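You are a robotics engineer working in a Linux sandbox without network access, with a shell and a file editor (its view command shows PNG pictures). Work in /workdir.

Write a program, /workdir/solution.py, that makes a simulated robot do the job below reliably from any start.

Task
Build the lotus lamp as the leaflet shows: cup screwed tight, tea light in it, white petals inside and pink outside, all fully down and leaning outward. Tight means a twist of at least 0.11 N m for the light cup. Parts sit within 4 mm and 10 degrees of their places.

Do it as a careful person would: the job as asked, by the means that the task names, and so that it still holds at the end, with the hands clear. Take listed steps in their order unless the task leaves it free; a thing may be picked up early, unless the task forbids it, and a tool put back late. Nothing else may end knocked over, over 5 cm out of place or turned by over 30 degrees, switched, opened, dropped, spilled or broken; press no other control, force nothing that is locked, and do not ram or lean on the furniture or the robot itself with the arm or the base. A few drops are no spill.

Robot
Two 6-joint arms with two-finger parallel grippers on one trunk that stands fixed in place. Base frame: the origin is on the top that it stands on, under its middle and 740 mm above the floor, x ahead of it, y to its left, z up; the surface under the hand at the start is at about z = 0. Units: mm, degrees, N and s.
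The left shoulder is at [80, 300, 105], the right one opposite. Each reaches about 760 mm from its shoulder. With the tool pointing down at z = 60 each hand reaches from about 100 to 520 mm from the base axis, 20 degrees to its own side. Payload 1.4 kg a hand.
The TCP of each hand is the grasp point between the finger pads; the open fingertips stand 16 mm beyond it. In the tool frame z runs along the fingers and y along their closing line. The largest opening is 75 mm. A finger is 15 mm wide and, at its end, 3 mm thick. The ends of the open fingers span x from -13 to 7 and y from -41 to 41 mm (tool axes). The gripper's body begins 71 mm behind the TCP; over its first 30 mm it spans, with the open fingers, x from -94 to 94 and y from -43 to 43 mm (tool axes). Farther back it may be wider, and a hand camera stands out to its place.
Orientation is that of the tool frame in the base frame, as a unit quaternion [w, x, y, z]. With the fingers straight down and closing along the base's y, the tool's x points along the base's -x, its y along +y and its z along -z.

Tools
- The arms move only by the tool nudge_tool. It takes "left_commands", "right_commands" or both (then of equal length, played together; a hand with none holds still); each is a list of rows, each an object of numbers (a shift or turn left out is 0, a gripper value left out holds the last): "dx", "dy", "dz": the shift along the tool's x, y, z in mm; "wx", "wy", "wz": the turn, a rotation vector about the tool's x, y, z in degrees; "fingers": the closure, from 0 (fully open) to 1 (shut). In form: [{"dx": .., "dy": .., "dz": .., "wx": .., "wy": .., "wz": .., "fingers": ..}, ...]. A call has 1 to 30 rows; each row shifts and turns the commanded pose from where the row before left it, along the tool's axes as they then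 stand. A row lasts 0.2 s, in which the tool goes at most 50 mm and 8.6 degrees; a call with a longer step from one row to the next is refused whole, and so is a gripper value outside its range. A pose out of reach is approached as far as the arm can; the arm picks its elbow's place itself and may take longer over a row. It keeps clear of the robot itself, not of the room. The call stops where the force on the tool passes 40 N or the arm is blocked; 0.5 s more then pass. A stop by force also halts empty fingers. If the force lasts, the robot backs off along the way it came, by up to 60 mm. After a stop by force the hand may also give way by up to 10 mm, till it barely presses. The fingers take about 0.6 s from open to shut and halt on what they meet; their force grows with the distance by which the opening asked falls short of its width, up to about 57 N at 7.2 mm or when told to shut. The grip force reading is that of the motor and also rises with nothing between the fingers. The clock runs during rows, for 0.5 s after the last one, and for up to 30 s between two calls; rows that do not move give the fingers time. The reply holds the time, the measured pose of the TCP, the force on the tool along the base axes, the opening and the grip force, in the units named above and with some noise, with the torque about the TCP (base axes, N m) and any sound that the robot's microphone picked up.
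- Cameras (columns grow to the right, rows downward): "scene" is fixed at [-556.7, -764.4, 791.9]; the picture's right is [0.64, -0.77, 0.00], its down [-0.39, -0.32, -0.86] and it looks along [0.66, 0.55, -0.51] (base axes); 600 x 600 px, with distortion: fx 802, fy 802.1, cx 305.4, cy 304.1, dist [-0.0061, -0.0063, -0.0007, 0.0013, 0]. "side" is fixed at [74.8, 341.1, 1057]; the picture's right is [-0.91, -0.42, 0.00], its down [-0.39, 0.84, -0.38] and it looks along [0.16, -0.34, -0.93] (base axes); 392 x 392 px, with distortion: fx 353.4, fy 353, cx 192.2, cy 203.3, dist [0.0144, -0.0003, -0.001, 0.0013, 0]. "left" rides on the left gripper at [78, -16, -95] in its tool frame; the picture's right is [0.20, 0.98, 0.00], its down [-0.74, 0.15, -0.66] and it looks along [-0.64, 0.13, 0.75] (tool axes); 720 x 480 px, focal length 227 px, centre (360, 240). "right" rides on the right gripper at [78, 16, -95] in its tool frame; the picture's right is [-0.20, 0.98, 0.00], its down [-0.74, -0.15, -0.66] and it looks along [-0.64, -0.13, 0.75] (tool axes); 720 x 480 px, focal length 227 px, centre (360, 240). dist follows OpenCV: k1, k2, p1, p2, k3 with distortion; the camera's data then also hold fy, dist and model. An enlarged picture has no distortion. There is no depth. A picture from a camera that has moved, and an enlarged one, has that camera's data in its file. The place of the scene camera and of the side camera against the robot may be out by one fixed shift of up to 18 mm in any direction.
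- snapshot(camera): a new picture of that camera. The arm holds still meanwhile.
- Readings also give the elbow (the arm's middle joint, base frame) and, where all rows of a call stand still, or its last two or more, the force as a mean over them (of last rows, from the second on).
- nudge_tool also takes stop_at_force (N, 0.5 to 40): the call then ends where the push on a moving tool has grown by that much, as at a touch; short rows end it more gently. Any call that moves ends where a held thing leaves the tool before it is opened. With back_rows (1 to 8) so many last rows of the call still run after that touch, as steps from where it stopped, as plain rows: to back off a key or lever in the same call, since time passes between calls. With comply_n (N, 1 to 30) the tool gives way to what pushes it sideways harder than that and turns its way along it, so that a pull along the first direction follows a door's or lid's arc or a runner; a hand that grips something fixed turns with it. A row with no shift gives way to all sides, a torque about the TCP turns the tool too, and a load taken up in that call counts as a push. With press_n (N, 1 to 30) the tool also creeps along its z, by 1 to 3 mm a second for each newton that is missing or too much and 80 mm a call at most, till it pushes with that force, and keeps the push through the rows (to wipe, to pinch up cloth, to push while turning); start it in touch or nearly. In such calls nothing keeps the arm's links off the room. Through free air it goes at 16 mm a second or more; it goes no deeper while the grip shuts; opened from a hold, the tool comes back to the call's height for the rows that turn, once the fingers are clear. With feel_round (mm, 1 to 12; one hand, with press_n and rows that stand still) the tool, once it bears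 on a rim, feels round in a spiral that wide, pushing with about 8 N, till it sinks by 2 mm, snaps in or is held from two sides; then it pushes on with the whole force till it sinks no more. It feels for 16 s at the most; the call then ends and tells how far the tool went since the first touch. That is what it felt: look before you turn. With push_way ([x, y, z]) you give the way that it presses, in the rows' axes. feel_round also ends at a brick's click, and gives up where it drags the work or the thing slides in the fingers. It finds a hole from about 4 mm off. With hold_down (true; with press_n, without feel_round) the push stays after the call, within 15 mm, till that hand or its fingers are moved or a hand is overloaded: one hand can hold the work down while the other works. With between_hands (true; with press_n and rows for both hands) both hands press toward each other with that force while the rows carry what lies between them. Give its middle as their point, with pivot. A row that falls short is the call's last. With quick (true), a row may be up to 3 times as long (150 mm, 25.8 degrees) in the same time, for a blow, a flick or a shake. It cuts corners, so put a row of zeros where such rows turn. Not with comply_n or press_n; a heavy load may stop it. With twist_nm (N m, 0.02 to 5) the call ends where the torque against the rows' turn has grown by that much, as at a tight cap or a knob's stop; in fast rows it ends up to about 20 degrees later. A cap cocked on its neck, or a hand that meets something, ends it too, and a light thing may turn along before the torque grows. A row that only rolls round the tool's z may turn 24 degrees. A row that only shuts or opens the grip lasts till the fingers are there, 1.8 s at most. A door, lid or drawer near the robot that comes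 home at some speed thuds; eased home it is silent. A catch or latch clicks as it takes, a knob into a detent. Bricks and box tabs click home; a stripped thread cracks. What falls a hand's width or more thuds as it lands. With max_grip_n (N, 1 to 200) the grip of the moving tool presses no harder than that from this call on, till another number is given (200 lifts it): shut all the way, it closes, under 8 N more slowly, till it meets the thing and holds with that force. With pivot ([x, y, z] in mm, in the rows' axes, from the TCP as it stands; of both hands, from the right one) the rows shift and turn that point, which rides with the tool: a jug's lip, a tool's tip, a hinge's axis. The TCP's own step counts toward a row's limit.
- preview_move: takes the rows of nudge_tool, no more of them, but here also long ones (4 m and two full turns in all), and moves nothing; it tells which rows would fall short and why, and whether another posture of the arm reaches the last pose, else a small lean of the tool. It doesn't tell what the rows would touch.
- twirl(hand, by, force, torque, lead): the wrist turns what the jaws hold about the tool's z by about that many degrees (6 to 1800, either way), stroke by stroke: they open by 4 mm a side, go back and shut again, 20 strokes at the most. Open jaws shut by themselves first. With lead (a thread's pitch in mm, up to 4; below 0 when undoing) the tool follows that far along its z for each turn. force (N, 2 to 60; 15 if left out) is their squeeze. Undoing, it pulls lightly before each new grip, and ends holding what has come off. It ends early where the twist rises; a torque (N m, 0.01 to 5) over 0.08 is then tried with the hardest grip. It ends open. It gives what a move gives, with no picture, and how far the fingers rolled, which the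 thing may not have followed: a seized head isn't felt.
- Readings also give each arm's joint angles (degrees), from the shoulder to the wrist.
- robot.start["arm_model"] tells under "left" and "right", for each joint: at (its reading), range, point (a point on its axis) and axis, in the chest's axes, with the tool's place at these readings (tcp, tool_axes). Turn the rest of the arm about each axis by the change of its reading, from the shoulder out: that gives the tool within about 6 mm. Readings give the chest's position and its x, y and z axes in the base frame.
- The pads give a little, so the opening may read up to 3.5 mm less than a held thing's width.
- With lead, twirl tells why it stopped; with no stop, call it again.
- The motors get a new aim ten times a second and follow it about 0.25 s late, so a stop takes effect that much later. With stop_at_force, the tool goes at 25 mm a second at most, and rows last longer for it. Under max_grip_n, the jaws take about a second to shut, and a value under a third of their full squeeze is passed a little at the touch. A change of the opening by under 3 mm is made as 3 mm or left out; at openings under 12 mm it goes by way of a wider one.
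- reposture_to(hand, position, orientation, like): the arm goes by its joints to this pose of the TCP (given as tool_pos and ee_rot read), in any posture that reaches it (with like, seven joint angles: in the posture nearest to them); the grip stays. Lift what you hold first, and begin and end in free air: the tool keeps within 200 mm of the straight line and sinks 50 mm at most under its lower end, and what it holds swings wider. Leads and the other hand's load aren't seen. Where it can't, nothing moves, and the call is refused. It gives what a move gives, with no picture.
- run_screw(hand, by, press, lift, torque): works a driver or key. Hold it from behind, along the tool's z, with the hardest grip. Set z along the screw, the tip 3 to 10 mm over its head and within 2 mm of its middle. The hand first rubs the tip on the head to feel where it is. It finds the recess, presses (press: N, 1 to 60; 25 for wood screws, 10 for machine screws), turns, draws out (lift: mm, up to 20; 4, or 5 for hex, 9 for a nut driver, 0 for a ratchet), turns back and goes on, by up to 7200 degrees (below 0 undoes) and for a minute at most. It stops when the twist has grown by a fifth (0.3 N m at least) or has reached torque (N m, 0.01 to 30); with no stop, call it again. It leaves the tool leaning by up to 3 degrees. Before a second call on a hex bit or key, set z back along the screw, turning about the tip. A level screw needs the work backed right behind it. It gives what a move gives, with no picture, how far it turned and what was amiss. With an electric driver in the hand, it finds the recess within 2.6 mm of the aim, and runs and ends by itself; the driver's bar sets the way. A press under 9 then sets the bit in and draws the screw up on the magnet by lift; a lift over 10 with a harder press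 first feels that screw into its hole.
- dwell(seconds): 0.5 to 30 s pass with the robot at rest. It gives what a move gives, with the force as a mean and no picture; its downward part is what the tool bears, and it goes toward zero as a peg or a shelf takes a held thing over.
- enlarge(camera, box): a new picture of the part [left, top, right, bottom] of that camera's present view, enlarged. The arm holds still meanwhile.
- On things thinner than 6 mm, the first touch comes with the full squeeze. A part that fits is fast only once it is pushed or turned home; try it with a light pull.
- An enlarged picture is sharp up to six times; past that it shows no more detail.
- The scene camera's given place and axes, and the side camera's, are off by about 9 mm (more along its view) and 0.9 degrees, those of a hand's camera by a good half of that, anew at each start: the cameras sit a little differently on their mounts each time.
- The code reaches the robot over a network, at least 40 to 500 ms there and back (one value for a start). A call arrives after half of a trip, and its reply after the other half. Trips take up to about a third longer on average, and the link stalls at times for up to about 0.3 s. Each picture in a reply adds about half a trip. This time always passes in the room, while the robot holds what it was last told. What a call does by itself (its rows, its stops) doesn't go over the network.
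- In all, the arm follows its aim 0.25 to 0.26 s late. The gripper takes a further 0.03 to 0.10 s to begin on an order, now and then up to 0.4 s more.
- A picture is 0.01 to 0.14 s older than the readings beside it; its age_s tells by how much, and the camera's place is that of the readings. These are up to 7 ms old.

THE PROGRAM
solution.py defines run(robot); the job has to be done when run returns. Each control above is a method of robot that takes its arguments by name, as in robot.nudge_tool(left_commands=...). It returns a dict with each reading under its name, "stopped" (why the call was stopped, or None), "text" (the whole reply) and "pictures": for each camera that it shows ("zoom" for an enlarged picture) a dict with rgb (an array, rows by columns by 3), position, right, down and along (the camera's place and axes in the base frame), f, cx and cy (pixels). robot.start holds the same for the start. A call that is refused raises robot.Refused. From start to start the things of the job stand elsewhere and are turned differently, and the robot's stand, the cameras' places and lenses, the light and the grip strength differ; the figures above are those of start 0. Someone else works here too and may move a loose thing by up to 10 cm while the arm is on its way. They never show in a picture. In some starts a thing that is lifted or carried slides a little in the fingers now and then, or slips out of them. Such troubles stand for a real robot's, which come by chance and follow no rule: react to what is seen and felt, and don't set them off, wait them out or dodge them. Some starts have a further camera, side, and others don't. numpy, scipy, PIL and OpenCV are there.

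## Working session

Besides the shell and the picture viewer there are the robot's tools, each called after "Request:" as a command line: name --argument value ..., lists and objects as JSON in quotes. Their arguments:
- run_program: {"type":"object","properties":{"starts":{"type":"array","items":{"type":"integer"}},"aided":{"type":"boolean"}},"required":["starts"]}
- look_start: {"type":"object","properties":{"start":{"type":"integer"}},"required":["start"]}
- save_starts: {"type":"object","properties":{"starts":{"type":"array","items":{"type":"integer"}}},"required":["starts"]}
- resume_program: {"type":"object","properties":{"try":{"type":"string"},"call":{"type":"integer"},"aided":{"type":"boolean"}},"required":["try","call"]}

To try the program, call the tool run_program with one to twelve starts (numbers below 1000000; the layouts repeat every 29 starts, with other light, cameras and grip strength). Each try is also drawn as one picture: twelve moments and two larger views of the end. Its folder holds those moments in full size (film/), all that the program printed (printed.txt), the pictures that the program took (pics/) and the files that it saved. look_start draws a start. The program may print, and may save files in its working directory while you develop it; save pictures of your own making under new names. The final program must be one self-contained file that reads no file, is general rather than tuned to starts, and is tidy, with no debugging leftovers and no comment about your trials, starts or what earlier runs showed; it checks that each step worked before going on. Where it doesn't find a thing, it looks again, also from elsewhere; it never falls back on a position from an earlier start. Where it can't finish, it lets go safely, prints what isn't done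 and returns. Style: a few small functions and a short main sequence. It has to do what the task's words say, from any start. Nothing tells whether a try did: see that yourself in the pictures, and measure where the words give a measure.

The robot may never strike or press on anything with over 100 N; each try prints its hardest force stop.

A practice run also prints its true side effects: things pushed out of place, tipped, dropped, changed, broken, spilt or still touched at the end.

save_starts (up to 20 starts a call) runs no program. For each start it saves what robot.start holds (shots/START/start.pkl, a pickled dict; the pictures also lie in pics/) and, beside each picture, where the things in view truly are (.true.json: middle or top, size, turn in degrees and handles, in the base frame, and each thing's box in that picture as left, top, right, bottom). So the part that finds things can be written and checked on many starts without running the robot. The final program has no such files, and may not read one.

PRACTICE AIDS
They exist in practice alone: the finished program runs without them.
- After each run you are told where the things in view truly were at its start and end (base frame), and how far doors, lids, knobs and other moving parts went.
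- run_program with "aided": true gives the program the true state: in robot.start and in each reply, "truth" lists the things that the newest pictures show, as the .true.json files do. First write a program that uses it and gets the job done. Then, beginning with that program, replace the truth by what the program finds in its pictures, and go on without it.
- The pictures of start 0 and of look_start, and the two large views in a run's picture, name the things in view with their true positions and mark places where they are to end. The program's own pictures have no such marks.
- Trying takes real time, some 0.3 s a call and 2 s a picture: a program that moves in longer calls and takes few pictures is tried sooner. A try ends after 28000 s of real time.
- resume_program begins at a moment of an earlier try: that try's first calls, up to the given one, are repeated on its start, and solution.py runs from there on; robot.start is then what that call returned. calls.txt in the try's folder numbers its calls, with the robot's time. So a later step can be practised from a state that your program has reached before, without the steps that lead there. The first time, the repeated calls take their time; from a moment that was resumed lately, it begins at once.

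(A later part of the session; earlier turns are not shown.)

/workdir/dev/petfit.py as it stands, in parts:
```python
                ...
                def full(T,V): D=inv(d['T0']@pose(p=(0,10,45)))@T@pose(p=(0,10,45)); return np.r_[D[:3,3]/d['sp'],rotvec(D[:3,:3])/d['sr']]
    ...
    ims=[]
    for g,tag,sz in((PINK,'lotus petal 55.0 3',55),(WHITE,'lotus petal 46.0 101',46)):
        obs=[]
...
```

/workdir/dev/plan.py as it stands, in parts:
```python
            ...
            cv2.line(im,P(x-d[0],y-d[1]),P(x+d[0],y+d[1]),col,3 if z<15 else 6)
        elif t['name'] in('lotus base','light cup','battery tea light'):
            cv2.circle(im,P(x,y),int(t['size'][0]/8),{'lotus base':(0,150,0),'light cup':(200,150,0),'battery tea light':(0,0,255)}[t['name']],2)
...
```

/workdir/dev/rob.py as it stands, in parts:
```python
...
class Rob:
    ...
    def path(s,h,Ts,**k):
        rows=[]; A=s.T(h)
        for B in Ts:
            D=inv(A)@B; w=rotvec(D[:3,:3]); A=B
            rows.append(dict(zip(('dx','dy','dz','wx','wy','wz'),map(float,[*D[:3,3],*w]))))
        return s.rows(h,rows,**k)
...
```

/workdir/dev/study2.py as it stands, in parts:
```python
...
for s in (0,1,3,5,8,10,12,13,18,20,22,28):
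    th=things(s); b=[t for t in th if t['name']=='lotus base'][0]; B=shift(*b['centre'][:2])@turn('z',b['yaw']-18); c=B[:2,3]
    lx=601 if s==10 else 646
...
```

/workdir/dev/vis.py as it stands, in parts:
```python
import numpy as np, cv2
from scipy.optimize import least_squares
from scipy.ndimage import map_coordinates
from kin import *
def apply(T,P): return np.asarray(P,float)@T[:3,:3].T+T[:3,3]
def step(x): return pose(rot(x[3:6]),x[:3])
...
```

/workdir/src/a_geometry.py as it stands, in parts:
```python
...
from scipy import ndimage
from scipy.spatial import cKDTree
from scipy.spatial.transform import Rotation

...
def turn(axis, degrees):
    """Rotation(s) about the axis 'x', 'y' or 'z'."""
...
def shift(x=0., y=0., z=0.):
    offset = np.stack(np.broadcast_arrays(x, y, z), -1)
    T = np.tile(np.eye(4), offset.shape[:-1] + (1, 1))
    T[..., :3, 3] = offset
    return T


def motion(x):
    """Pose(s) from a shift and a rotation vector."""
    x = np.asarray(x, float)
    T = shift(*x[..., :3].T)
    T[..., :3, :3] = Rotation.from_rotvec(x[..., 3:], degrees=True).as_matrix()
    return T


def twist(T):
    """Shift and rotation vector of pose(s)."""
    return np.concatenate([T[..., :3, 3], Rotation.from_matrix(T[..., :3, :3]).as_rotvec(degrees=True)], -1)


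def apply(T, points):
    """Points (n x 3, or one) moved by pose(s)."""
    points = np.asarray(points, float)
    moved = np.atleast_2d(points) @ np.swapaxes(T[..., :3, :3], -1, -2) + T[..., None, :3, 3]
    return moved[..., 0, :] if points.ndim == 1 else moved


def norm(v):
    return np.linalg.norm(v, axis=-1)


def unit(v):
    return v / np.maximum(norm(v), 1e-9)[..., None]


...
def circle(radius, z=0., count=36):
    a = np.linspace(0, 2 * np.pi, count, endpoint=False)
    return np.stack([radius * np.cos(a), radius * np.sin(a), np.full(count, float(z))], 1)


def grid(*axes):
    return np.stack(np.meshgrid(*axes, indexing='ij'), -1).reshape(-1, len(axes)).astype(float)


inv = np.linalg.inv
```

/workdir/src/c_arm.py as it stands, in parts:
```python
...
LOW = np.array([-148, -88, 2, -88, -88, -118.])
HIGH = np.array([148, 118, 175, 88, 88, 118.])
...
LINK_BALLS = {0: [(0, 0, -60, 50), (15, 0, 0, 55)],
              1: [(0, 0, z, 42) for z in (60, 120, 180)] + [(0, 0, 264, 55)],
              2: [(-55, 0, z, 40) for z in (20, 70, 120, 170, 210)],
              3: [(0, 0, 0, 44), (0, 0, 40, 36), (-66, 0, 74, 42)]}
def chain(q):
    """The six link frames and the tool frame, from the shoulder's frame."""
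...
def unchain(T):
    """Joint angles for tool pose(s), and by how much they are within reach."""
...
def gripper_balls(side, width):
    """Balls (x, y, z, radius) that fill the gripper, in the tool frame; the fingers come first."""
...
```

View /workdir/dev/v.png

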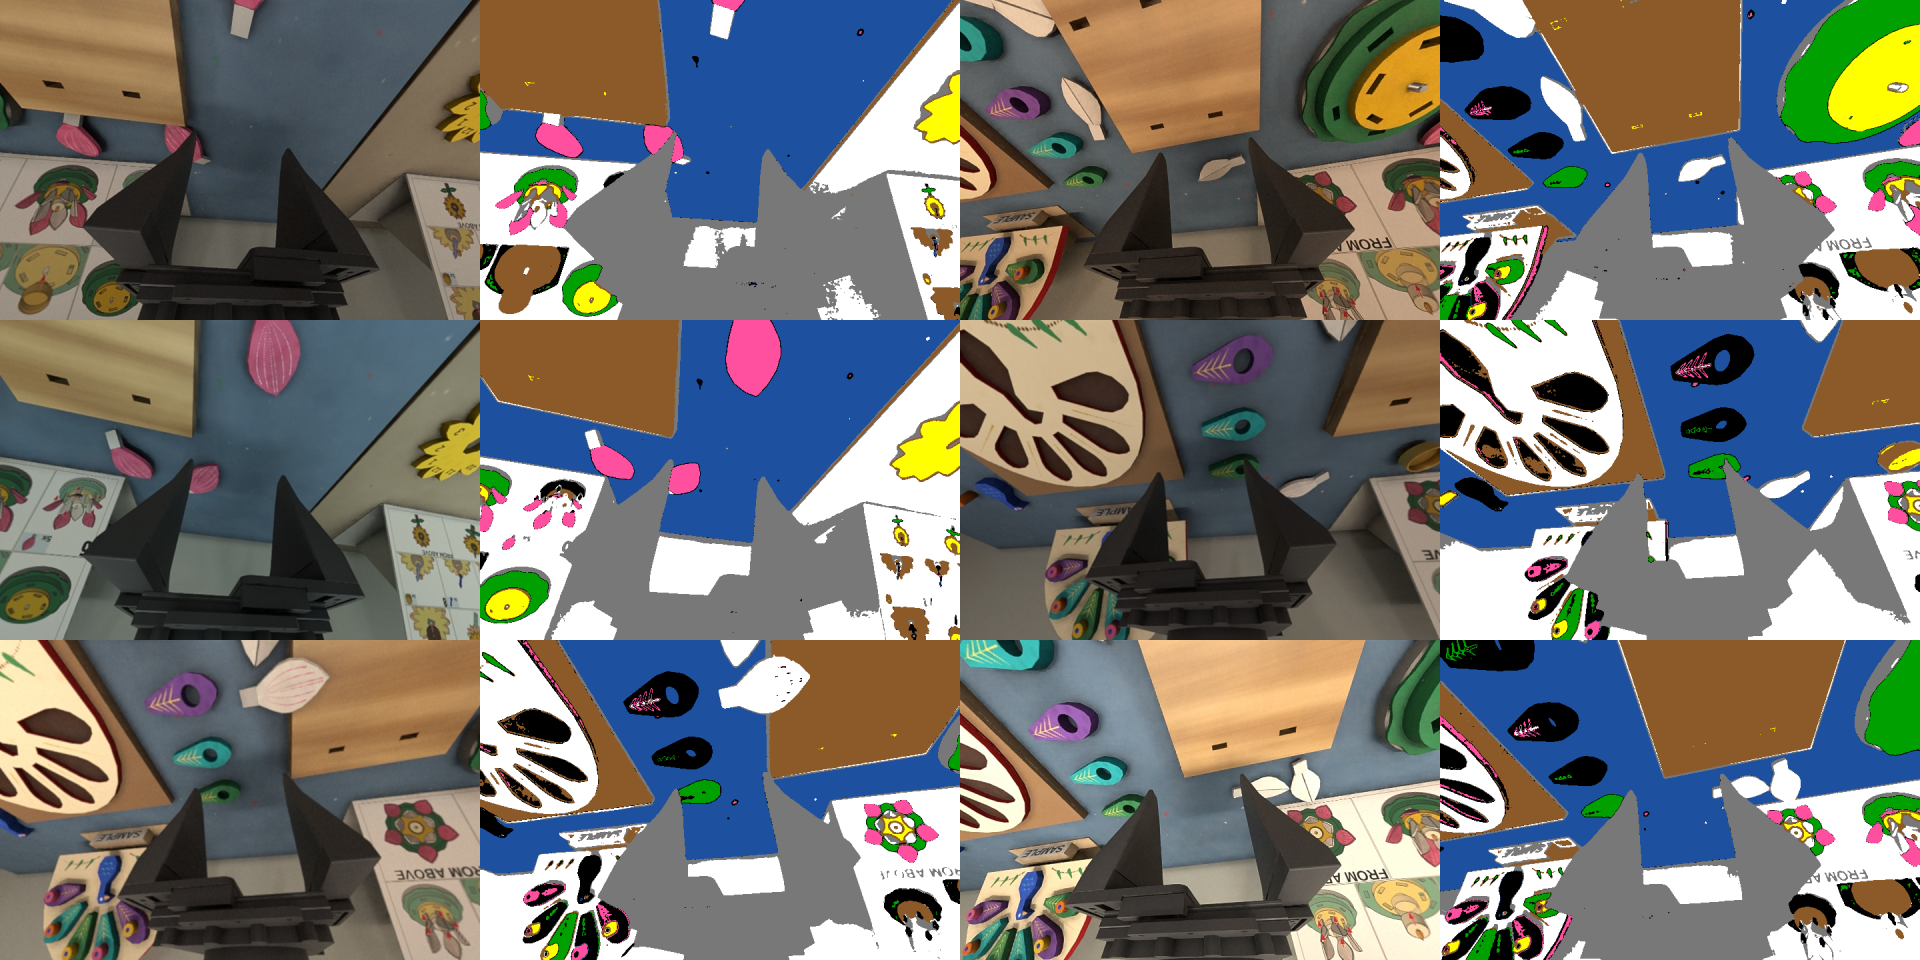

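```bash
cd /workdir; python3 - <<'E'
import re
s=open('src/a_geometry.py').read()
s=s.replace("from scipy.spatial import cKDTree\n","from scipy.optimize import least_squares\nfrom scipy.spatial import cKDTree\nfrom scipy.spatial.distance import cdist\n")
s=s.replace("""    T = shift(*x[..., :3].T)
    T[..., :3, :3] = Rotation.from_rotvec(x[..., 3:], degrees=True).as_matrix()
    return T""","""    T = shift(x[..., 0], x[..., 1], x[..., 2])
    T[..., :3, :3] = Rotation.from_rotvec(x[..., 3:], degrees=True).as_matrix()
    return T""")
s=s.replace("""inv = np.linalg.inv
""","""def facing(direction):
    \"\"\"Rotation(s) that point z along the direction(s).\"\"\"
    x, y, z = np.moveaxis(unit(direction), -1, 0)
    return turn('z', np.degrees(np.arctan2(y, x))) @ turn('y', np.degrees(np.arccos(z)))


def between(A, B, step=6., angle=3.):
    \"\"\"Poses along the straight way from A (left out) to B.\"\"\"
    change = twist(inv(A) @ B)
    count = int(max(norm(change[:3]) / step, norm(change[3:]) / angle)) + 1
    return A @ motion(np.linspace(0, 1, count + 1)[1:, None] * change)


inv = np.linalg.inv
""")
open('src/a_geometry.py','w').write(s)
E
cat > src/b_parts.py <<'E'


# ---------------------------------------------------------------- the parts

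YELLOW_TOP, GREEN_TOP, STUD_TOP, SLOT_DEPTH = 53., 40.9, 64., 19.


class Part:
    """A part made of convex solids, each given by its colour and its corners."""

    def __init__(self, name, solids, skin):
        self.name, self.solids, self.skin = name, solids, skin
        self.centre = skin.mean(0)
        self.balls = skin[cKDTree(skin).query(np.unique(np.round(skin / 9) * 9, axis=0))[1]]

    def edges(self, view, pose):
        """For each solid: its colour, points of its outline, and their outward normals in the picture."""
        outlines = []
        for colour, corners in self.solids:
            pixels = view.project(apply(pose, corners))
            hull = cv2.convexHull(pixels.astype(np.float32), returnPoints=False)[:, 0]
            normals = unit(pixels[np.roll(hull, -1)] - pixels[hull])[:, ::-1] * [1, -1]
            outlines.append((colour, corners[hull], normals, (normals * pixels[hull]).sum(1)))
        for k, (colour, corners, normals, _) in enumerate(outlines):
            sides = np.roll(corners, -1, 0) - corners
            ends = np.cumsum(norm(sides))
            stations = np.arange(1, ends[-1], 2.)
            i = np.searchsorted(ends, stations)
            points = apply(pose, corners[i] + sides[i] * (1 - (ends[i] - stations) / norm(sides[i]))[:, None])
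            pixels = view.project(points)
            outside = [(pixels @ n.T - d).max(1) > 1.5 for j, (_, _, n, d) in enumerate(outlines) if j != k]
            yield colour, points[np.all(outside, 0)], normals[i][np.all(outside, 0)]


def lathed(name, *solids):
    """A round part; each solid is a colour and a list of (radius, height)."""
    skin = [circle(r * share, z, 16) for _, rings in solids for r, z in rings for share in (1, .55)]
    return Part(name, [(colour, np.vstack([circle(r, z) for r, z in rings])) for colour, rings in solids], np.vstack(skin))


class Petal(Part):
    """A petal. Its frame is at the foot of the tab: z up the tab, y the way the blade leans."""
    KNEE, FOLD, THICK = 24., 16., 5.5
    STATIONS = np.array([0, .2, .38, .52, .68, .86, 1])

    def __init__(self, colour, length, widths, lean, ring, top, phase):
        self.colour, self.length, self.lean = colour, length, lean
        self.slots = turn('z', phase - 90 + 72 * np.arange(5)) @ shift(0, ring, top)
        self.knee = shift(z=self.KNEE) @ turn('x', -lean)
        along, fold = length * self.STATIONS, self.knee @ turn('z', -self.FOLD)
        faces = (-self.THICK / 2, self.THICK / 2)
        half = apply(fold, [(x, y, z) for x, z in [*zip(widths, along), (0, length), (0, 0)] for y in faces])
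        tab = np.vstack([grid((-8.3, 8.3), (-2.3, 2.3), [0]), grid((-9, 9), (-3, 3), (1, 25))])
        skin = apply(fold, [(share * np.interp(z, along, widths), y, z) for y in faces
                            for z in np.linspace(0, length, 20) for share in (.1, .4, .7, 1)])
        skin = np.vstack([skin, skin * [-1, 1, 1], grid(np.linspace(-9, 9, 5), (-3, 3), np.linspace(0, 24, 7))])
        super().__init__(colour + ' petal', [('white', tab), (colour, half), (colour, half * [-1, 1, 1])], skin)
        widest = half[half[:, 0].argmax()]
        self.width, self.waist = 2 * widest[0], widest * [0, 1, 1]


WHITE = Petal('white', 70., (9, 16.9, 22.4, 23.4, 20.2, 11.3, .3), 18., 37.5, YELLOW_TOP, 0)
PINK = Petal('pink', 75.8, (9, 20.1, 26.8, 28., 24.1, 13.4, .3), 42., 60., GREEN_TOP, 36)
CUP = lathed('cup', ('gold', [(22.3, 13), (22.3, 28)]), ('gold', [(11, 0), (11, 13)]))
LIGHT = lathed('tea light', ('white', [(19, 0), (19, 24)]), ('flame', [(2.5, 24), (4.2, 32), (.5, 45)]))


class Base:
    """The lamp's base. It is measured by the rims of its yellow top and of its ten slots."""
    centre = np.array([0, 0, YELLOW_TOP])
    slots = np.concatenate([WHITE.slots, PINK.slots])
    skin = np.vstack([circle(r, z, int(1.3 * r)) for r, z in (
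        (12, 53), (24, 53), (34, 53), (42, 53), (49, 53), (49, 47), (56, 41), (62, 41), (68, 41), (73.6, 41),
        (73.6, 35), (76, 29), (84, 26), (86, 18), (86, 8))] + [circle(3, STUD_TOP, 4)])

    def __init__(self):
        long = grid(np.linspace(-7.5, 7.5, 8), (-3.4, 3.4), [0])
        short = grid((-9.55, 9.55), (-1.8, 0, 1.8), [0])
        rim, inward = np.vstack([long, short]), -np.sign(np.vstack([long * [0, 1, 0], short * [1, 0, 0]]))
        self.rims = np.vstack([circle(48.85, YELLOW_TOP, 90), *apply(self.slots, rim)])
        self.beyond = np.vstack([circle(49.85, YELLOW_TOP, 90), *apply(self.slots, rim + inward)])

    def edges(self, view, pose):
        points, beyond = apply(pose, self.rims), apply(pose, self.beyond)
        pixels = view.project(points)
        tangents = view.project(points + np.cross(beyond - points, pose[:3, 2])) - pixels
        normals = unit(tangents)[:, ::-1] * [1, -1]
        yield 'light', points, normals * np.sign((normals * (view.project(beyond) - pixels)).sum(1))[:, None]


BASE = Base()
E
python3 - <<'E'
s=open('/workdir/src/c_arm.py').read()
s+='''

class Arm:
    """An arm with its camera. Joint angles q are as read; `errors` tells how the real arm differs:
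    six joint offsets, the camera's place on the hand, and the shoulder's place on the table."""
    DOUBT = np.array([.5, .5, .5, 3, 2, 2.5, 4, 4, 4, .3, .3, .3, 12, 6, 3, .5, .5, .1])

    def __init__(self, name, start):
        self.name, self.side = name, 1 if name == 'left' else -1
        self.shoulder = shift(60, 300 * self.side, 105)
        self.lens = (shift(78, -16.2 * self.side, -95) @ turn('z', -90 - 11.7 * self.side)
                     @ turn('x', 41.05) @ turn('z', 180))
        self.rest = np.array([45. * self.side, -25, 105, 60, 0, 0])
        self.errors = np.zeros(len(self.DOUBT))
        self.table_tone = table_tone(start['pictures'][name]['rgb'])
        self.load = self.hold = None
        self.read(start)
        self.aim = self.reading

    def read(self, reply):
        self.reading = shift(*reply[self.name + '_tool_pos'])
        self.reading[:3, :3] = Rotation.from_quat(np.roll(reply[self.name + '_ee_rot'], -1)).as_matrix()
        self.q = unchain(inv(self.shoulder) @ self.reading)[0]
        self.width, self.force = reply[self.name + '_width'], np.array(reply[self.name + '_contact_force'])

    def frames(self, q, errors=None):
        errors = self.errors if errors is None else errors
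        mount = self.shoulder @ motion(errors[12:18])
        return [mount @ frame for frame in chain(q + errors[:6])]

    def tool(self, q=None):
        return self.frames(self.q if q is None else q)[-1]

    def eye(self, errors=None):
        """The camera's pose in the tool frame."""
        return self.lens @ motion((self.errors if errors is None else errors)[6:12])

    def camera(self, q, errors=None):
        return self.frames(q, errors)[-1] @ self.eye(errors)

    def solve(self, T):
        """Joint angles for true tool pose(s), and their distance from the arm's limits."""
        q, spare = unchain(inv(self.shoulder @ motion(self.errors[12:18])) @ T)
        q = q - self.errors[:6]
        return q, np.minimum(spare, np.minimum(q - LOW, HIGH - q).min(-1))

    def balls(self, q, width=None):
        """Centres and radii of balls that fill the arm: gripper first, shoulder last."""
        frames = self.frames(q)
        groups = [(6, gripper_balls(self.side, self.width if width is None else width))]
        groups += [(link, np.array(LINK_BALLS[link], float)) for link in (3, 2, 1, 0)]
        return (np.concatenate([apply(frames[link], balls[:, :3]) for link, balls in groups], -2),
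                np.concatenate([balls[:, 3] for _, balls in groups]))
'''
open('/workdir/src/c_arm.py','w').write(s)
E
cat > src/d_view.py <<'E'


# ---------------------------------------------------------------- pictures

OTHER, TABLE, ROSE, PALE, GREY, YELLOW, GREEN, WOOD, HIDDEN = range(9)
LOOKS = {'white': {PALE: 1, GREY: .7}, 'pink': {ROSE: 1}, 'flame': {YELLOW: 1, WOOD: .7},
         'gold': {YELLOW: 1, WOOD: 1, PALE: .7, OTHER: .5}}


def tones(rgb):
    """Redness, blueness and lightness of each pixel."""
    r, g, b = cv2.split(np.log(cv2.GaussianBlur(rgb.astype(np.float32), (0, 0), .9) + 4))
    return np.dstack([r - g, b - g, g])


def table_tone(rgb):
    """The tone of the table, the bluest large surface; all colours are judged against it."""
    pixels = tones(rgb)[::4, ::4].reshape(-1, 3)
    pixels = pixels[pixels[:, 2] > 3.7]
    blue = pixels[:, 1] - pixels[:, 0]
    tone = np.median(pixels[(blue > np.percentile(blue, 82)) & (blue < np.percentile(blue, 92))], 0)
    for _ in range(4):
        tone = np.median(pixels[norm(pixels[:, :2] - tone[:2]) < .1], 0)
    return tone


def label(red, blue, light):
    plain = (abs(red - .22) < .15) & (abs(blue + .2) < .17)
    table = (abs(red) < .16) & (abs(blue) < .13) & (blue - red > -.13) | (abs(red + .15) < .15) & (abs(blue - .12) < .12)
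    rules = {TABLE: table, ROSE: (red > .42) & (blue > -.2) & (blue < .35 * red), PALE: plain & (light > .1),
             GREY: plain, YELLOW: (blue < -.95) & (red > .2), GREEN: (red < -.05) & (blue < -.3),
             WOOD: (blue < -.37) & (red > .1)}
    return np.select(list(rules.values()), list(rules), OTHER).astype(np.uint8)


class View:
    """A hand camera's picture, with each pixel labelled by its colour."""

    def __init__(self, arm, picture):
        self.arm, self.focal = arm, picture['f']
        self.centre = np.array([picture['cx'], picture['cy']]) - .5
        reading = arm.reading.copy()
        axes = np.array([picture[axis] for axis in ('right', 'down', 'along')]).T
        reading[:3, :3] = Rotation.from_matrix(axes @ arm.lens[:3, :3].T).as_matrix()
        self.q = unchain(inv(arm.shoulder) @ reading)[0]
        self.place(arm.camera(self.q))
        red, blue, light = cv2.split(tones(picture['rgb']) - arm.table_tone)
        self.labels, self.light = label(red, blue, light), np.exp(light / 2).astype(np.float16)

    def place(self, pose):
        self.pose, self.inverse = pose, inv(pose)

    def project(self, points):
        seen = apply(self.inverse, points)
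        return self.focal * seen[..., :2] / np.maximum(seen[..., 2:], 1) + self.centre

    def scale(self, points):
        """Pixels to the millimetre at these points."""
        return self.focal / np.maximum(apply(self.inverse, points)[..., 2], 1)

    def pick(self, image, pixels, outside):
        x, y = np.moveaxis(np.rint(np.clip(pixels, -1, 1e4)).astype(np.int32), -1, 0)
        height, width = image.shape
        inside = (x >= 0) & (y >= 0) & (x < width) & (y < height)
        return np.where(inside, image[np.clip(y, 0, height - 1), np.clip(x, 0, width - 1)], outside)

    def colours(self, points):
        return self.pick(self.labels, self.project(points), HIDDEN)

    def hide(self, centres, radii):
        """Marks the convex hull of these balls as hidden."""
        front = apply(self.inverse, centres)[:, 2] > radii + 5
        rings = facing(centres[front] - self.pose[:3, 3])[:, None] @ np.c_[circle(1, count=10), np.zeros(10)][..., None]
        points = centres[front, None] + rings[..., :3, 0] * radii[front, None, None]
        if len(points):
            pixels = np.clip(self.project(points.reshape(-1, 3)), -8000, 8000).astype(np.int32)
            cv2.fillConvexPoly(self.labels, cv2.convexHull(pixels), HIDDEN)

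    def field(self, colour, pixels):
        """How much these pixels look like the inside of a solid of that colour; nan where it can't be told."""
        labels = self.pick(self.labels, pixels, HIDDEN)
        if colour == 'light':
            covered = np.isin(labels, (HIDDEN, ROSE, PALE, GREY, TABLE))
            return np.where(covered, np.nan, 2 * self.pick(self.light, pixels, 0).astype(float))
        return likeness(colour)[labels]

    def match(self, colour, points, normals, reach):
        """How far along their normals (mm) these edge points lie from the edges seen, and how clear these are."""
        scale = self.scale(points)
        spacing = np.maximum(reach * scale / 10, .5)
        offsets = spacing[:, None] * np.arange(-13, 14)
        beside = normals[:, None, ::-1] * [1, -1] * np.array([-1, 0, 1])[:, None, None, None]
        values = self.field(colour, self.project(points)[:, None] + offsets[..., None] * normals[:, None] + beside).mean(0)
        drop = sum(w * (values[:, 3 - k:24 - k] - values[:, 3 + k:24 + k]) for k, w in ((1, .5), (2, .3), (3, .2)))
        visible = np.isfinite(drop[:, 10])
        drop, offsets = np.nan_to_num(drop), offsets[:, 3:24]
        best = (drop * (1 - .004 * np.arange(-10, 11) ** 2)).argmax(1)[:, None]
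        weights = np.maximum(drop, 0) ** 2 * (abs(np.arange(21) - best) <= 3) + 1e-9
        clear = np.take_along_axis(drop, best, 1)[:, 0] > (.12 if colour == 'light' else .35)
        return (weights * offsets).sum(1) / weights.sum(1) / scale, clear & visible, visible


def likeness(colour):
    return np.array([LOOKS[colour].get(kind, 0) for kind in range(HIDDEN)] + [np.nan])


@dataclass
class Fit:
    pose: np.ndarray
    share: float    # of the visible outline that lies on edges in the pictures
    count: int      # of the edge points that do
    spread: np.ndarray  # covariance of a shift and a turn about the shape's centre


def edge_equations(shape, pose, view, reach):
    """For each edge found: how a small motion of the shape moves it, how far it is off, and its noise."""
    equations, visible = [], 0
    for colour, points, normals in shape.edges(view, pose):
        miss, found, seen = view.match(colour, points, normals, reach)
        rays = apply(view.inverse, points)
        push = np.c_[normals, -(normals * rays[:, :2]).sum(1) / rays[:, 2]] @ view.pose[:3, :3].T
        lever = np.radians(np.cross(points - apply(pose, shape.centre), push))
        equations.append(np.c_[push, lever, miss, np.hypot(.2, .5 / view.scale(points))][found])
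        visible += seen.sum()
    return np.vstack(equations), visible


def fit(shape, pose, views, doubt=(6, 6, 6, 8, 8, 8), reaches=(6, 4, 3, 2, 1.2, 1), slack=.5):
    """The pose near `pose` that lays the shape's edges on the pictures. Each camera may be out by `slack`."""
    prior = 1 / np.r_[doubt, np.full(3 * len(views), slack)] ** 2
    total = np.zeros(len(prior))
    for reach in reaches:
        blocks, visible = [], 0
        for k, view in enumerate(views):
            rows, seen = edge_equations(shape, shift(*total[6 + 3 * k:9 + 3 * k]) @ pose, view, reach)
            blocks.append(np.c_[rows[:, :6], np.kron(np.eye(len(views))[k], rows[:, :3]), rows[:, 6:]])
            visible += seen
        rows = np.vstack(blocks)
        slopes, miss, noise = rows[:, :-2], rows[:, -2], np.maximum(rows[:, -1], (reach - 1) / 4)
        step = np.zeros(len(prior))
        for tolerance in (4, 2, 1.5, 1.5):
            weights = 1 / (noise ** 2 + ((miss - slopes @ step) / tolerance) ** 2)
            normal = (slopes.T * weights) @ slopes + np.diag(prior)
            step = np.linalg.solve(normal, (slopes.T * weights) @ miss - prior * total)
        total += step
        pivot = shift(*apply(pose, shape.centre))
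        pose = pivot @ motion(step[:6]) @ inv(pivot) @ pose
    count = int((abs(miss - slopes @ step) < 2 * noise).sum())
    return Fit(pose, count / max(visible, 1), count, inv(normal)[:6, :6])
E
cat > dev/load.py <<'E'
import glob as _g, os as _o
for _f in sorted(_g.glob('/workdir/src/*.py')): exec(compile(open(_f).read(),_f,'exec'))
np.set_printoptions(suppress=True,linewidth=200,precision=2)
import pickle,sys,time
PAL=np.array([(0,0,0),(160,80,30),(160,80,255),(255,255,255),(120,120,120),(0,255,255),(0,160,0),(40,90,140),(0,0,160)],np.uint8)
def overlay(view,rgb,items=(),labels=False):
    im=(PAL[view.labels] if labels else rgb[...,::-1]).copy()
    if not labels: im[view.labels==HIDDEN]=im[view.labels==HIDDEN]//2+np.array([0,0,50],np.uint8)
    for shape,pose in items:
        for c,P,n in shape.edges(view,pose):
            if not len(P): continue
            miss,ok,vis=view.match(c,P,n,1.)
            for p,m,o in zip(view.project(P),miss,ok):
                if abs(p).max()<3000: cv2.circle(im,tuple((p*16).astype(int)),20,(0,255,0) if o and abs(m)<.6 else (0,0,255),-1,cv2.LINE_AA,4)
    return im
def tile(ims,cols,w,out='/workdir/dev/v.png'):
    ims=[cv2.resize(i,(w,int(i.shape[0]*w/i.shape[1])),interpolation=cv2.INTER_AREA) for i in ims]
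    h=max(i.shape[0] for i in ims); ims=[np.pad(i,((0,h-i.shape[0]),(0,0),(0,0))) for i in ims]
    while len(ims)%cols: ims.append(ims[0]*0)
    cv2.imwrite(out,np.vstack([np.hstack(ims[i:i+cols]) for i in range(0,len(ims),cols)]))
def truepose(t):
    n=t['name']
    if n=='lotus base': return BASE,shift(*t['centre'][:2])@turn('z',t['yaw']-18)
    if n=='light cup': return CUP,shift(*t['centre'])@shift(z=-14)
    if n=='battery tea light': return LIGHT,shift(*t['centre'])@shift(z=-22.5)
    if n!='lotus petal': return None,None
    k=PINK if t['size'][0]>50 else WHITE; V=np.vstack([c for _,c in k.solids]); c=(V.max(0)+V.min(0))/2
    return k,shift(*t['centre'])@turn('z',t['yaw'])@turn('x',(1 if t['tilt']>85 else -1)*t['tilt'])@shift(*-c)
E
cat > src/e_calibrate.py <<'E'


# ---------------------------------------------------------------- finding the base, calibrating the arms

def base_place(view, near, within):
    """Where a picture shows a yellow disc in a green ring, within that distance of `near`."""
    steps = np.arange(-within - 76, within + 77, 3.)
    radius = np.hypot(*np.meshgrid(*[np.arange(-75, 76, 3.)] * 2))
    disc, ring = [(zone / zone.sum()).astype(np.float32) for zone in ((radius > 26) & (radius < 47), (radius > 52) & (radius < 72))]
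    top, tier = [view.colours(grid(near[0] + steps, near[1] + steps, [z])).reshape(len(steps), -1) for z in (YELLOW_TOP, GREEN_TOP)]
    score = sum(cv2.matchTemplate(image.astype(np.float32), kernel, cv2.TM_CCORR) for image, kernel in (
        (1. * (top == YELLOW) - (top == GREEN) - np.isin(top, (TABLE, WOOD)), disc),
        (1. * (tier == GREEN) - .5 * (tier == YELLOW) - np.isin(tier, (TABLE, WOOD)), ring)))
    i, j = np.unravel_index(score.argmax(), score.shape)
    return shift(near[0] + steps[i + 25], near[1] + steps[j + 25]) if score.max() > .35 else None


def base_turn(view, pose):
    """The pose turned, by 36 degrees at most, so that its slots lie on the dark places."""
    poses = pose @ turn('z', np.arange(-36, 36.))
    inside, beside = [view.field('light', view.project(apply(poses, apply(BASE.slots, spots).reshape(-1, 3))))
                      for spots in (grid((-6, 6), (-1.5, 1.5), [0]), grid((-14, 14), (-1.5, 1.5), [0]))]
    return poses[np.nansum(beside - inside, 1).argmax()]


def sight_base(view, guess, within):
    """The base's pose in one picture, or None."""
    place = base_place(view, guess[:2, 3], within)
    if place is None:
        return None
    pose = place @ turn('z', np.degrees(np.arctan2(guess[1, 0], guess[0, 0])))
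    for reaches in ((7, 5), (5, 4, 3, 2, 1.2, 1, 1)):
        found = fit(BASE, base_turn(view, pose), [view], (15, 15, 15, 5, 5, 15), reaches, .01)
        pose = found.pose
    return found if found.share > .6 and found.count > 120 else None


@dataclass
class Sighting:
    """The base as one arm's camera saw it."""
    arm: Arm
    q: np.ndarray
    seen: np.ndarray
    weight: np.ndarray

    @classmethod
    def of(cls, view, found):
        spread = 4 * found.spread + np.diag([.3, .3, .3, .08, .08, .08]) ** 2
        return cls(view.arm, view.q, view.inverse @ found.pose @ shift(*BASE.centre), inv(np.linalg.cholesky(spread)))


def adjust(arms, sightings, moved_at=None):
    """The arms' errors and the base's last pose that explain the sightings best, and the misfit of each.
    If `moved_at` is given, the base was moved just before that sighting."""
    count = len(Arm.DOUBT)
    q, seen, weights = [np.array([getattr(s, key) for s in sightings]) for key in ('q', 'seen', 'weight')]
    later = np.arange(len(sightings)) >= (moved_at or 0)

    def tops(x):
        poses = np.zeros((len(sightings), 4, 4))
        for arm, errors in zip(arms, x[:-6].reshape(2, count)):
            own = np.array([s.arm is arm for s in sightings])
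            poses[own] = arm.camera(q[own], errors) @ seen[own]
        return poses

    def misfits(x):
        poses, (east, north, yaw) = tops(x), np.where(later[:, None], x[-3:], x[-6:-3]).T
        turned = twist(poses @ turn('z', -yaw))
        turned[:, 5] = (turned[:, 5] + 36) % 72 - 36
        off = (weights @ (turned - np.c_[east, north, np.full(len(q), YELLOW_TOP), np.zeros((len(q), 3))])[..., None])[..., 0]
        return np.r_[off.ravel(), x[:-6] / np.tile(Arm.DOUBT, 2)]

    x = np.r_[arms[0].errors, arms[1].errors, np.zeros(6)]
    x[-6:] = twist(tops(x)[[0, -1]])[:, [0, 1, 5]].ravel()
    result = least_squares(misfits, x, x_scale='jac', ftol=1e-4)
    errors, (east, north, yaw) = result.x[:-6].reshape(2, count), result.x[-3:]
    return result.cost, errors, shift(east, north) @ turn('z', yaw), norm(result.fun[:6 * len(q)].reshape(-1, 6))
E
cat > dev/t2.py <<'E'
import sys; sys.path.insert(0,'/workdir/dev')
from load import *
ims=[]
for s in (4,10,19):
    L=pickle.load(open(f'runs/007_start{s}/log.pkl','rb')); st=pickle.load(open(f'shots/{s}/start.pkl','rb'))
    arms=[Arm(h,st) for h in('left','right')]; A={a.name:a for a in arms}; S=[]
    for l in L:
        if l['tag']!='base': continue
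        a=A[l['cam']]; a.read(l['state']); v=View(a,l['pic']); t=time.time()
        f=sight_base(v,shift(380,80),250)
        print(s,a.name,f and (round(f.share,2),f.count,twist(f.pose),np.sqrt(np.diag(f.spread))),round(time.time()-t,2))
        if f: S.append(Sighting.of(v,f))
    t=time.time(); c,e,B,m=adjust(arms,S); print(c,e,twist(B),m,time.time()-t,[t for t in l['truth'] if 'base' in t['name']])
    for a,x in zip(arms,e): a.errors=x
    for l in L:
        if l['tag'] in('fing0','fing1') :
            a=A[l['cam']]; a.read(l['state']); v=View(a,l['pic']); C,R=a.balls(a.q)
            for sl in (slice(0,54,2),slice(1,54,2)): v.hide(C[sl],R[sl])
            if (l['tag']=='fing0')==(s!=10): ims.append(overlay(v,l['pic']['rgb']))
    pickle.dump(e,open(f'dev/err{s}.pkl','wb'))
tile(ims,3,640)
E
python3 dev/t2.py
```

```text
4 left (np.float64(0.91), 283, array([415.26, -80.19,   7.63,  -0.61,   1.59, -31.01]), array([0.04, 0.07, 0.1 , 0.09, 0.08, 0.06])) 0.03
4 left (np.float64(0.9), 279, array([414.88, -80.93,   7.75,  -0.6 ,   1.56, -31.07]), array([0.05, 0.06, 0.1 , 0.09, 0.08, 0.07])) 0.02
4 left (np.float64(0.91), 283, array([415.29, -80.8 ,   9.28,  -0.67,   1.49, -31.14]), array([0.04, 0.06, 0.1 , 0.09, 0.08, 0.07])) 0.02
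4 left (np.float64(0.91), 281, array([415.76, -80.04,   8.5 ,  -0.65,   1.44, -30.99]), array([0.04, 0.06, 0.1 , 0.08, 0.08, 0.07])) 0.02
4 left (np.float64(0.9), 280, array([420.49, -92.4 ,   8.8 ,  -0.31,   0.36, -30.36]), array([0.08, 0.05, 0.11, 0.08, 0.09, 0.07])) 0.02
4 left (np.float64(0.96), 297, array([416.8 , -95.3 ,   8.32,  -1.3 ,   0.25, -30.76]), array([0.06, 0.03, 0.11, 0.09, 0.09, 0.06])) 0.02
4 right (np.float64(0.88), 274, array([441.14, -80.89,   1.86,   2.6 ,  -1.65, -33.04]), array([0.07, 0.11, 0.13, 0.11, 0.08, 0.08])) 0.02
4 right (np.float64(0.92), 284, array([434.81, -76.81,  10.1 ,   2.89,  -0.67, -31.82]), array([0.14, 0.04, 0.14, 0.07, 0.09, 0.08])) 0.02
4 right (np.float64(0.98), 304, array([429.78, -91.87,  -4.35,   1.35,  -1.  , -33.21]), array([0.04, 0.04, 0.12, 0.13, 0.14, 0.06])) 0.02
4 right (np.float64(1.0), 241, array([424.25, -90.49,  -5.89,   0.86,  -0.66, -33.35]), array([0.05, 0.06, 0.13, 0.22, 0.18, 0.06])) 0.02
4 right (np.float64(0.89), 277, array([432.06, -82.28,   8.02,   3.25,  -0.84, -31.98]), array([0.09, 0.07, 0.13, 0.08, 0.08, 0.07])) 0.02
4 right (np.float64(0.97), 300, array([431.81, -87.42,   9.19,   2.55,  -1.3 , -31.78]), array([0.05, 0.04, 0.11, 0.11, 0.12, 0.06])) 0.02
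41.94020981706719 [[ -0.05  -0.12  -0.19  -0.3   -0.22   1.36   0.68   0.32  10.09   0.08  -0.07  -0.06  -5.36  -2.45  -0.52   0.61   0.1   -0.  ]
 [ -0.06  -0.57   0.22   2.06   1.13  -1.63  -1.61   0.84 -11.11   0.24  -0.36  -0.33   5.36   2.45  -2.53   0.09   0.46  -0.  ]] [420.52 -91.29   0.     0.     0.   -31.79] [2.19 2.39 3.54 2.28 2.02 2.52 1.47 2.34 2.29 1.64 1.66 1.41] 0.07178807258605957 [{'name': 'lotus base', 'centre': [424.0, -90.0, 32.0], 'size': [172.0, 172.0, 64.0], 'yaw': -86.0, 'tilt': 0, 'foot_top_z': [0.0, 64.0]}]
10 left (np.float64(0.97), 301, array([340.5 ,  35.37,  -0.99,   0.37,   2.34, -16.99]), array([0.04, 0.04, 0.11, 0.11, 0.11, 0.05])) 0.02
10 left (np.float64(0.92), 282, array([343.27,  36.21,  -2.58,   0.52,   1.63, -17.16]), array([0.04, 0.05, 0.09, 0.09, 0.08, 0.06])) 0.02
10 left (np.float64(1.0), 276, array([336.2 ,  33.57,  -2.21,   0.44,   3.07, -16.99]), array([0.05, 0.05, 0.11, 0.2 , 0.17, 0.05])) 0.02
10 left (np.float64(0.9), 278, array([345.71,  35.71,  -1.9 ,   0.64,   1.74, -17.39]), array([0.1 , 0.06, 0.12, 0.08, 0.07, 0.07])) 0.02
10 left (np.float64(0.97), 290, array([341.82,  31.66,  -2.21,   0.54,   1.98, -17.42]), array([0.04, 0.04, 0.1 , 0.11, 0.11, 0.05])) 0.02
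10 left (np.float64(0.93), 271, array([335.54,  33.25,  -6.32,   0.7 ,   3.01, -17.06]), array([0.04, 0.1 , 0.15, 0.09, 0.09, 0.06])) 0.02
10 right (np.float64(0.92), 254, array([339.1 ,  14.95,  -3.88,  -1.79,   1.36, -20.84]), array([0.1 , 0.06, 0.13, 0.08, 0.09, 0.07])) 0.02
10 right (np.float64(1.0), 296, array([334.3 ,  21.63,  -3.77,  -1.28,   3.77, -20.66]), array([0.05, 0.03, 0.14, 0.11, 0.11, 0.05])) 0.02
10 right (np.float64(1.0), 310, array([341.88,  24.54,  -3.69,  -0.36,   2.68, -20.42]), array([0.04, 0.04, 0.13, 0.11, 0.11, 0.05])) 0.02
10 right (np.float64(1.0), 309, array([343.25,  17.77,  -7.47,  -2.09,   3.52, -20.94]), array([0.04, 0.04, 0.12, 0.13, 0.14, 0.05])) 0.02
10 right (np.float64(0.93), 287, array([342.54,  17.85,  -9.33,   0.16,   1.56, -19.77]), array([0.06, 0.08, 0.11, 0.08, 0.07, 0.06])) 0.02
10 right (np.float64(0.98), 303, array([340.27,  11.33, -11.48,  -0.67,   2.46, -20.4 ]), array([0.04, 0.04, 0.11, 0.09, 0.09, 0.05])) 0.02
28.551027374099373 [[ 0.36  0.34  0.16 -2.79  0.45  1.51 -1.61 -2.25 -3.5   0.14  0.25  0.28 -0.47 -1.46  1.07  0.2  -0.49  0.01]
 [-0.37  0.03  0.46 -2.82 -0.76 -3.06 -3.67  2.85  1.35  0.07 -0.1  -0.09  0.47  1.46  0.54 -0.12 -0.68 -0.01]] [352.15  25.14   0.     0.     0.   -18.22] [1.33 1.93 1.3  1.5  1.96 2.29 1.8  1.38 2.1  2.89 1.15 2.22] 0.07513618469238281 [{'name': 'lotus base', 'centre': [340.0, 26.0, 32.0], 'size': [172.0, 172.0, 64.0], 'yaw': 0.0, 'tilt': 0, 'foot_top_z': [0.0, 64.0]}]
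19 left (np.float64(0.96), 298, array([379.39,  -3.88,   9.53,  -0.56,  -1.35,  30.09]), array([0.09, 0.03, 0.12, 0.08, 0.08, 0.06])) 0.02
19 left (np.float64(0.98), 305, array([381.15,  -5.69,   9.9 ,  -1.85,  -1.23,  30.09]), array([0.04, 0.04, 0.1 , 0.15, 0.15, 0.05])) 0.02
19 left (np.float64(0.99), 306, array([377.46,  -2.18,   7.83,  -0.23,  -0.72,  29.66]), array([0.04, 0.04, 0.11, 0.12, 0.12, 0.05])) 0.02
19 left (np.float64(0.88), 258, array([371.44,  -5.99,   5.17,   1.1 ,  -0.44,  30.96]), array([0.05, 0.05, 0.09, 0.08, 0.08, 0.07])) 0.02
19 left (np.float64(0.9), 279, array([379.59,   0.15,   8.07,  -0.34,  -2.62,  30.7 ]), array([0.08, 0.04, 0.09, 0.07, 0.08, 0.07])) 0.02
19 left (np.float64(0.92), 280, array([380.41,   3.05,   7.69,   0.05,  -1.61,  30.47]), array([0.03, 0.07, 0.09, 0.07, 0.07, 0.06])) 0.02
19 right (np.float64(0.96), 299, array([392.21,   5.41,   5.45,   0.98,  -2.25, -36.53]), array([0.07, 0.05, 0.12, 0.09, 0.09, 0.06])) 0.02
19 right (np.float64(0.97), 300, array([402.47,   3.01,   1.62,  -1.09,  -4.36,  33.28]), array([0.05, 0.06, 0.13, 0.11, 0.11, 0.07])) 0.02
19 right (np.float64(1.0), 310, array([389.3 ,  -7.99,   0.13,  -1.51,  -1.58,  35.35]), array([0.04, 0.04, 0.11, 0.16, 0.15, 0.05])) 0.02
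19 right (np.float64(1.0), 309, array([381.61,  -1.69,   1.3 ,   0.28,  -1.31, -36.26]), array([0.04, 0.04, 0.12, 0.12, 0.14, 0.05])) 0.02
19 right (np.float64(0.98), 294, array([384.49,  12.48,   5.04,   1.62,  -1.31, -36.05]), array([0.04, 0.05, 0.11, 0.1 , 0.11, 0.06])) 0.02
19 right (np.float64(0.92), 285, array([384.83,   7.69,  10.97,   0.55,  -2.62, -38.27]), array([0.05, 0.12, 0.13, 0.08, 0.07, 0.07])) 0.02
52.0368946221217 [[ 0.24 -0.03  0.58  0.39  0.   -2.71  0.23 -0.72  7.3   0.16 -0.07 -0.12 -0.56  2.47  0.49  0.56 -0.36  0.01]
 [-0.24  0.3   0.58  0.67 -0.75  3.17 -2.15 -3.45 -4.14  0.66  0.38  0.42  0.56 -2.47  1.09 -0.68 -0.6  -0.01]] [377.01   0.47   0.     0.     0.   -39.54] [3.16 3.64 1.52 3.11 2.93 1.83 1.41 2.78 2.89 3.06 1.58 0.76] 0.07296156883239746 [{'name': 'lotus base', 'centre': [381.0, -1.0, 32.0], 'size': [172.0, 172.0, 64.0], 'yaw': -94.0, 'tilt': 0, 'foot_top_z': [0.0, 64.0]}]
```

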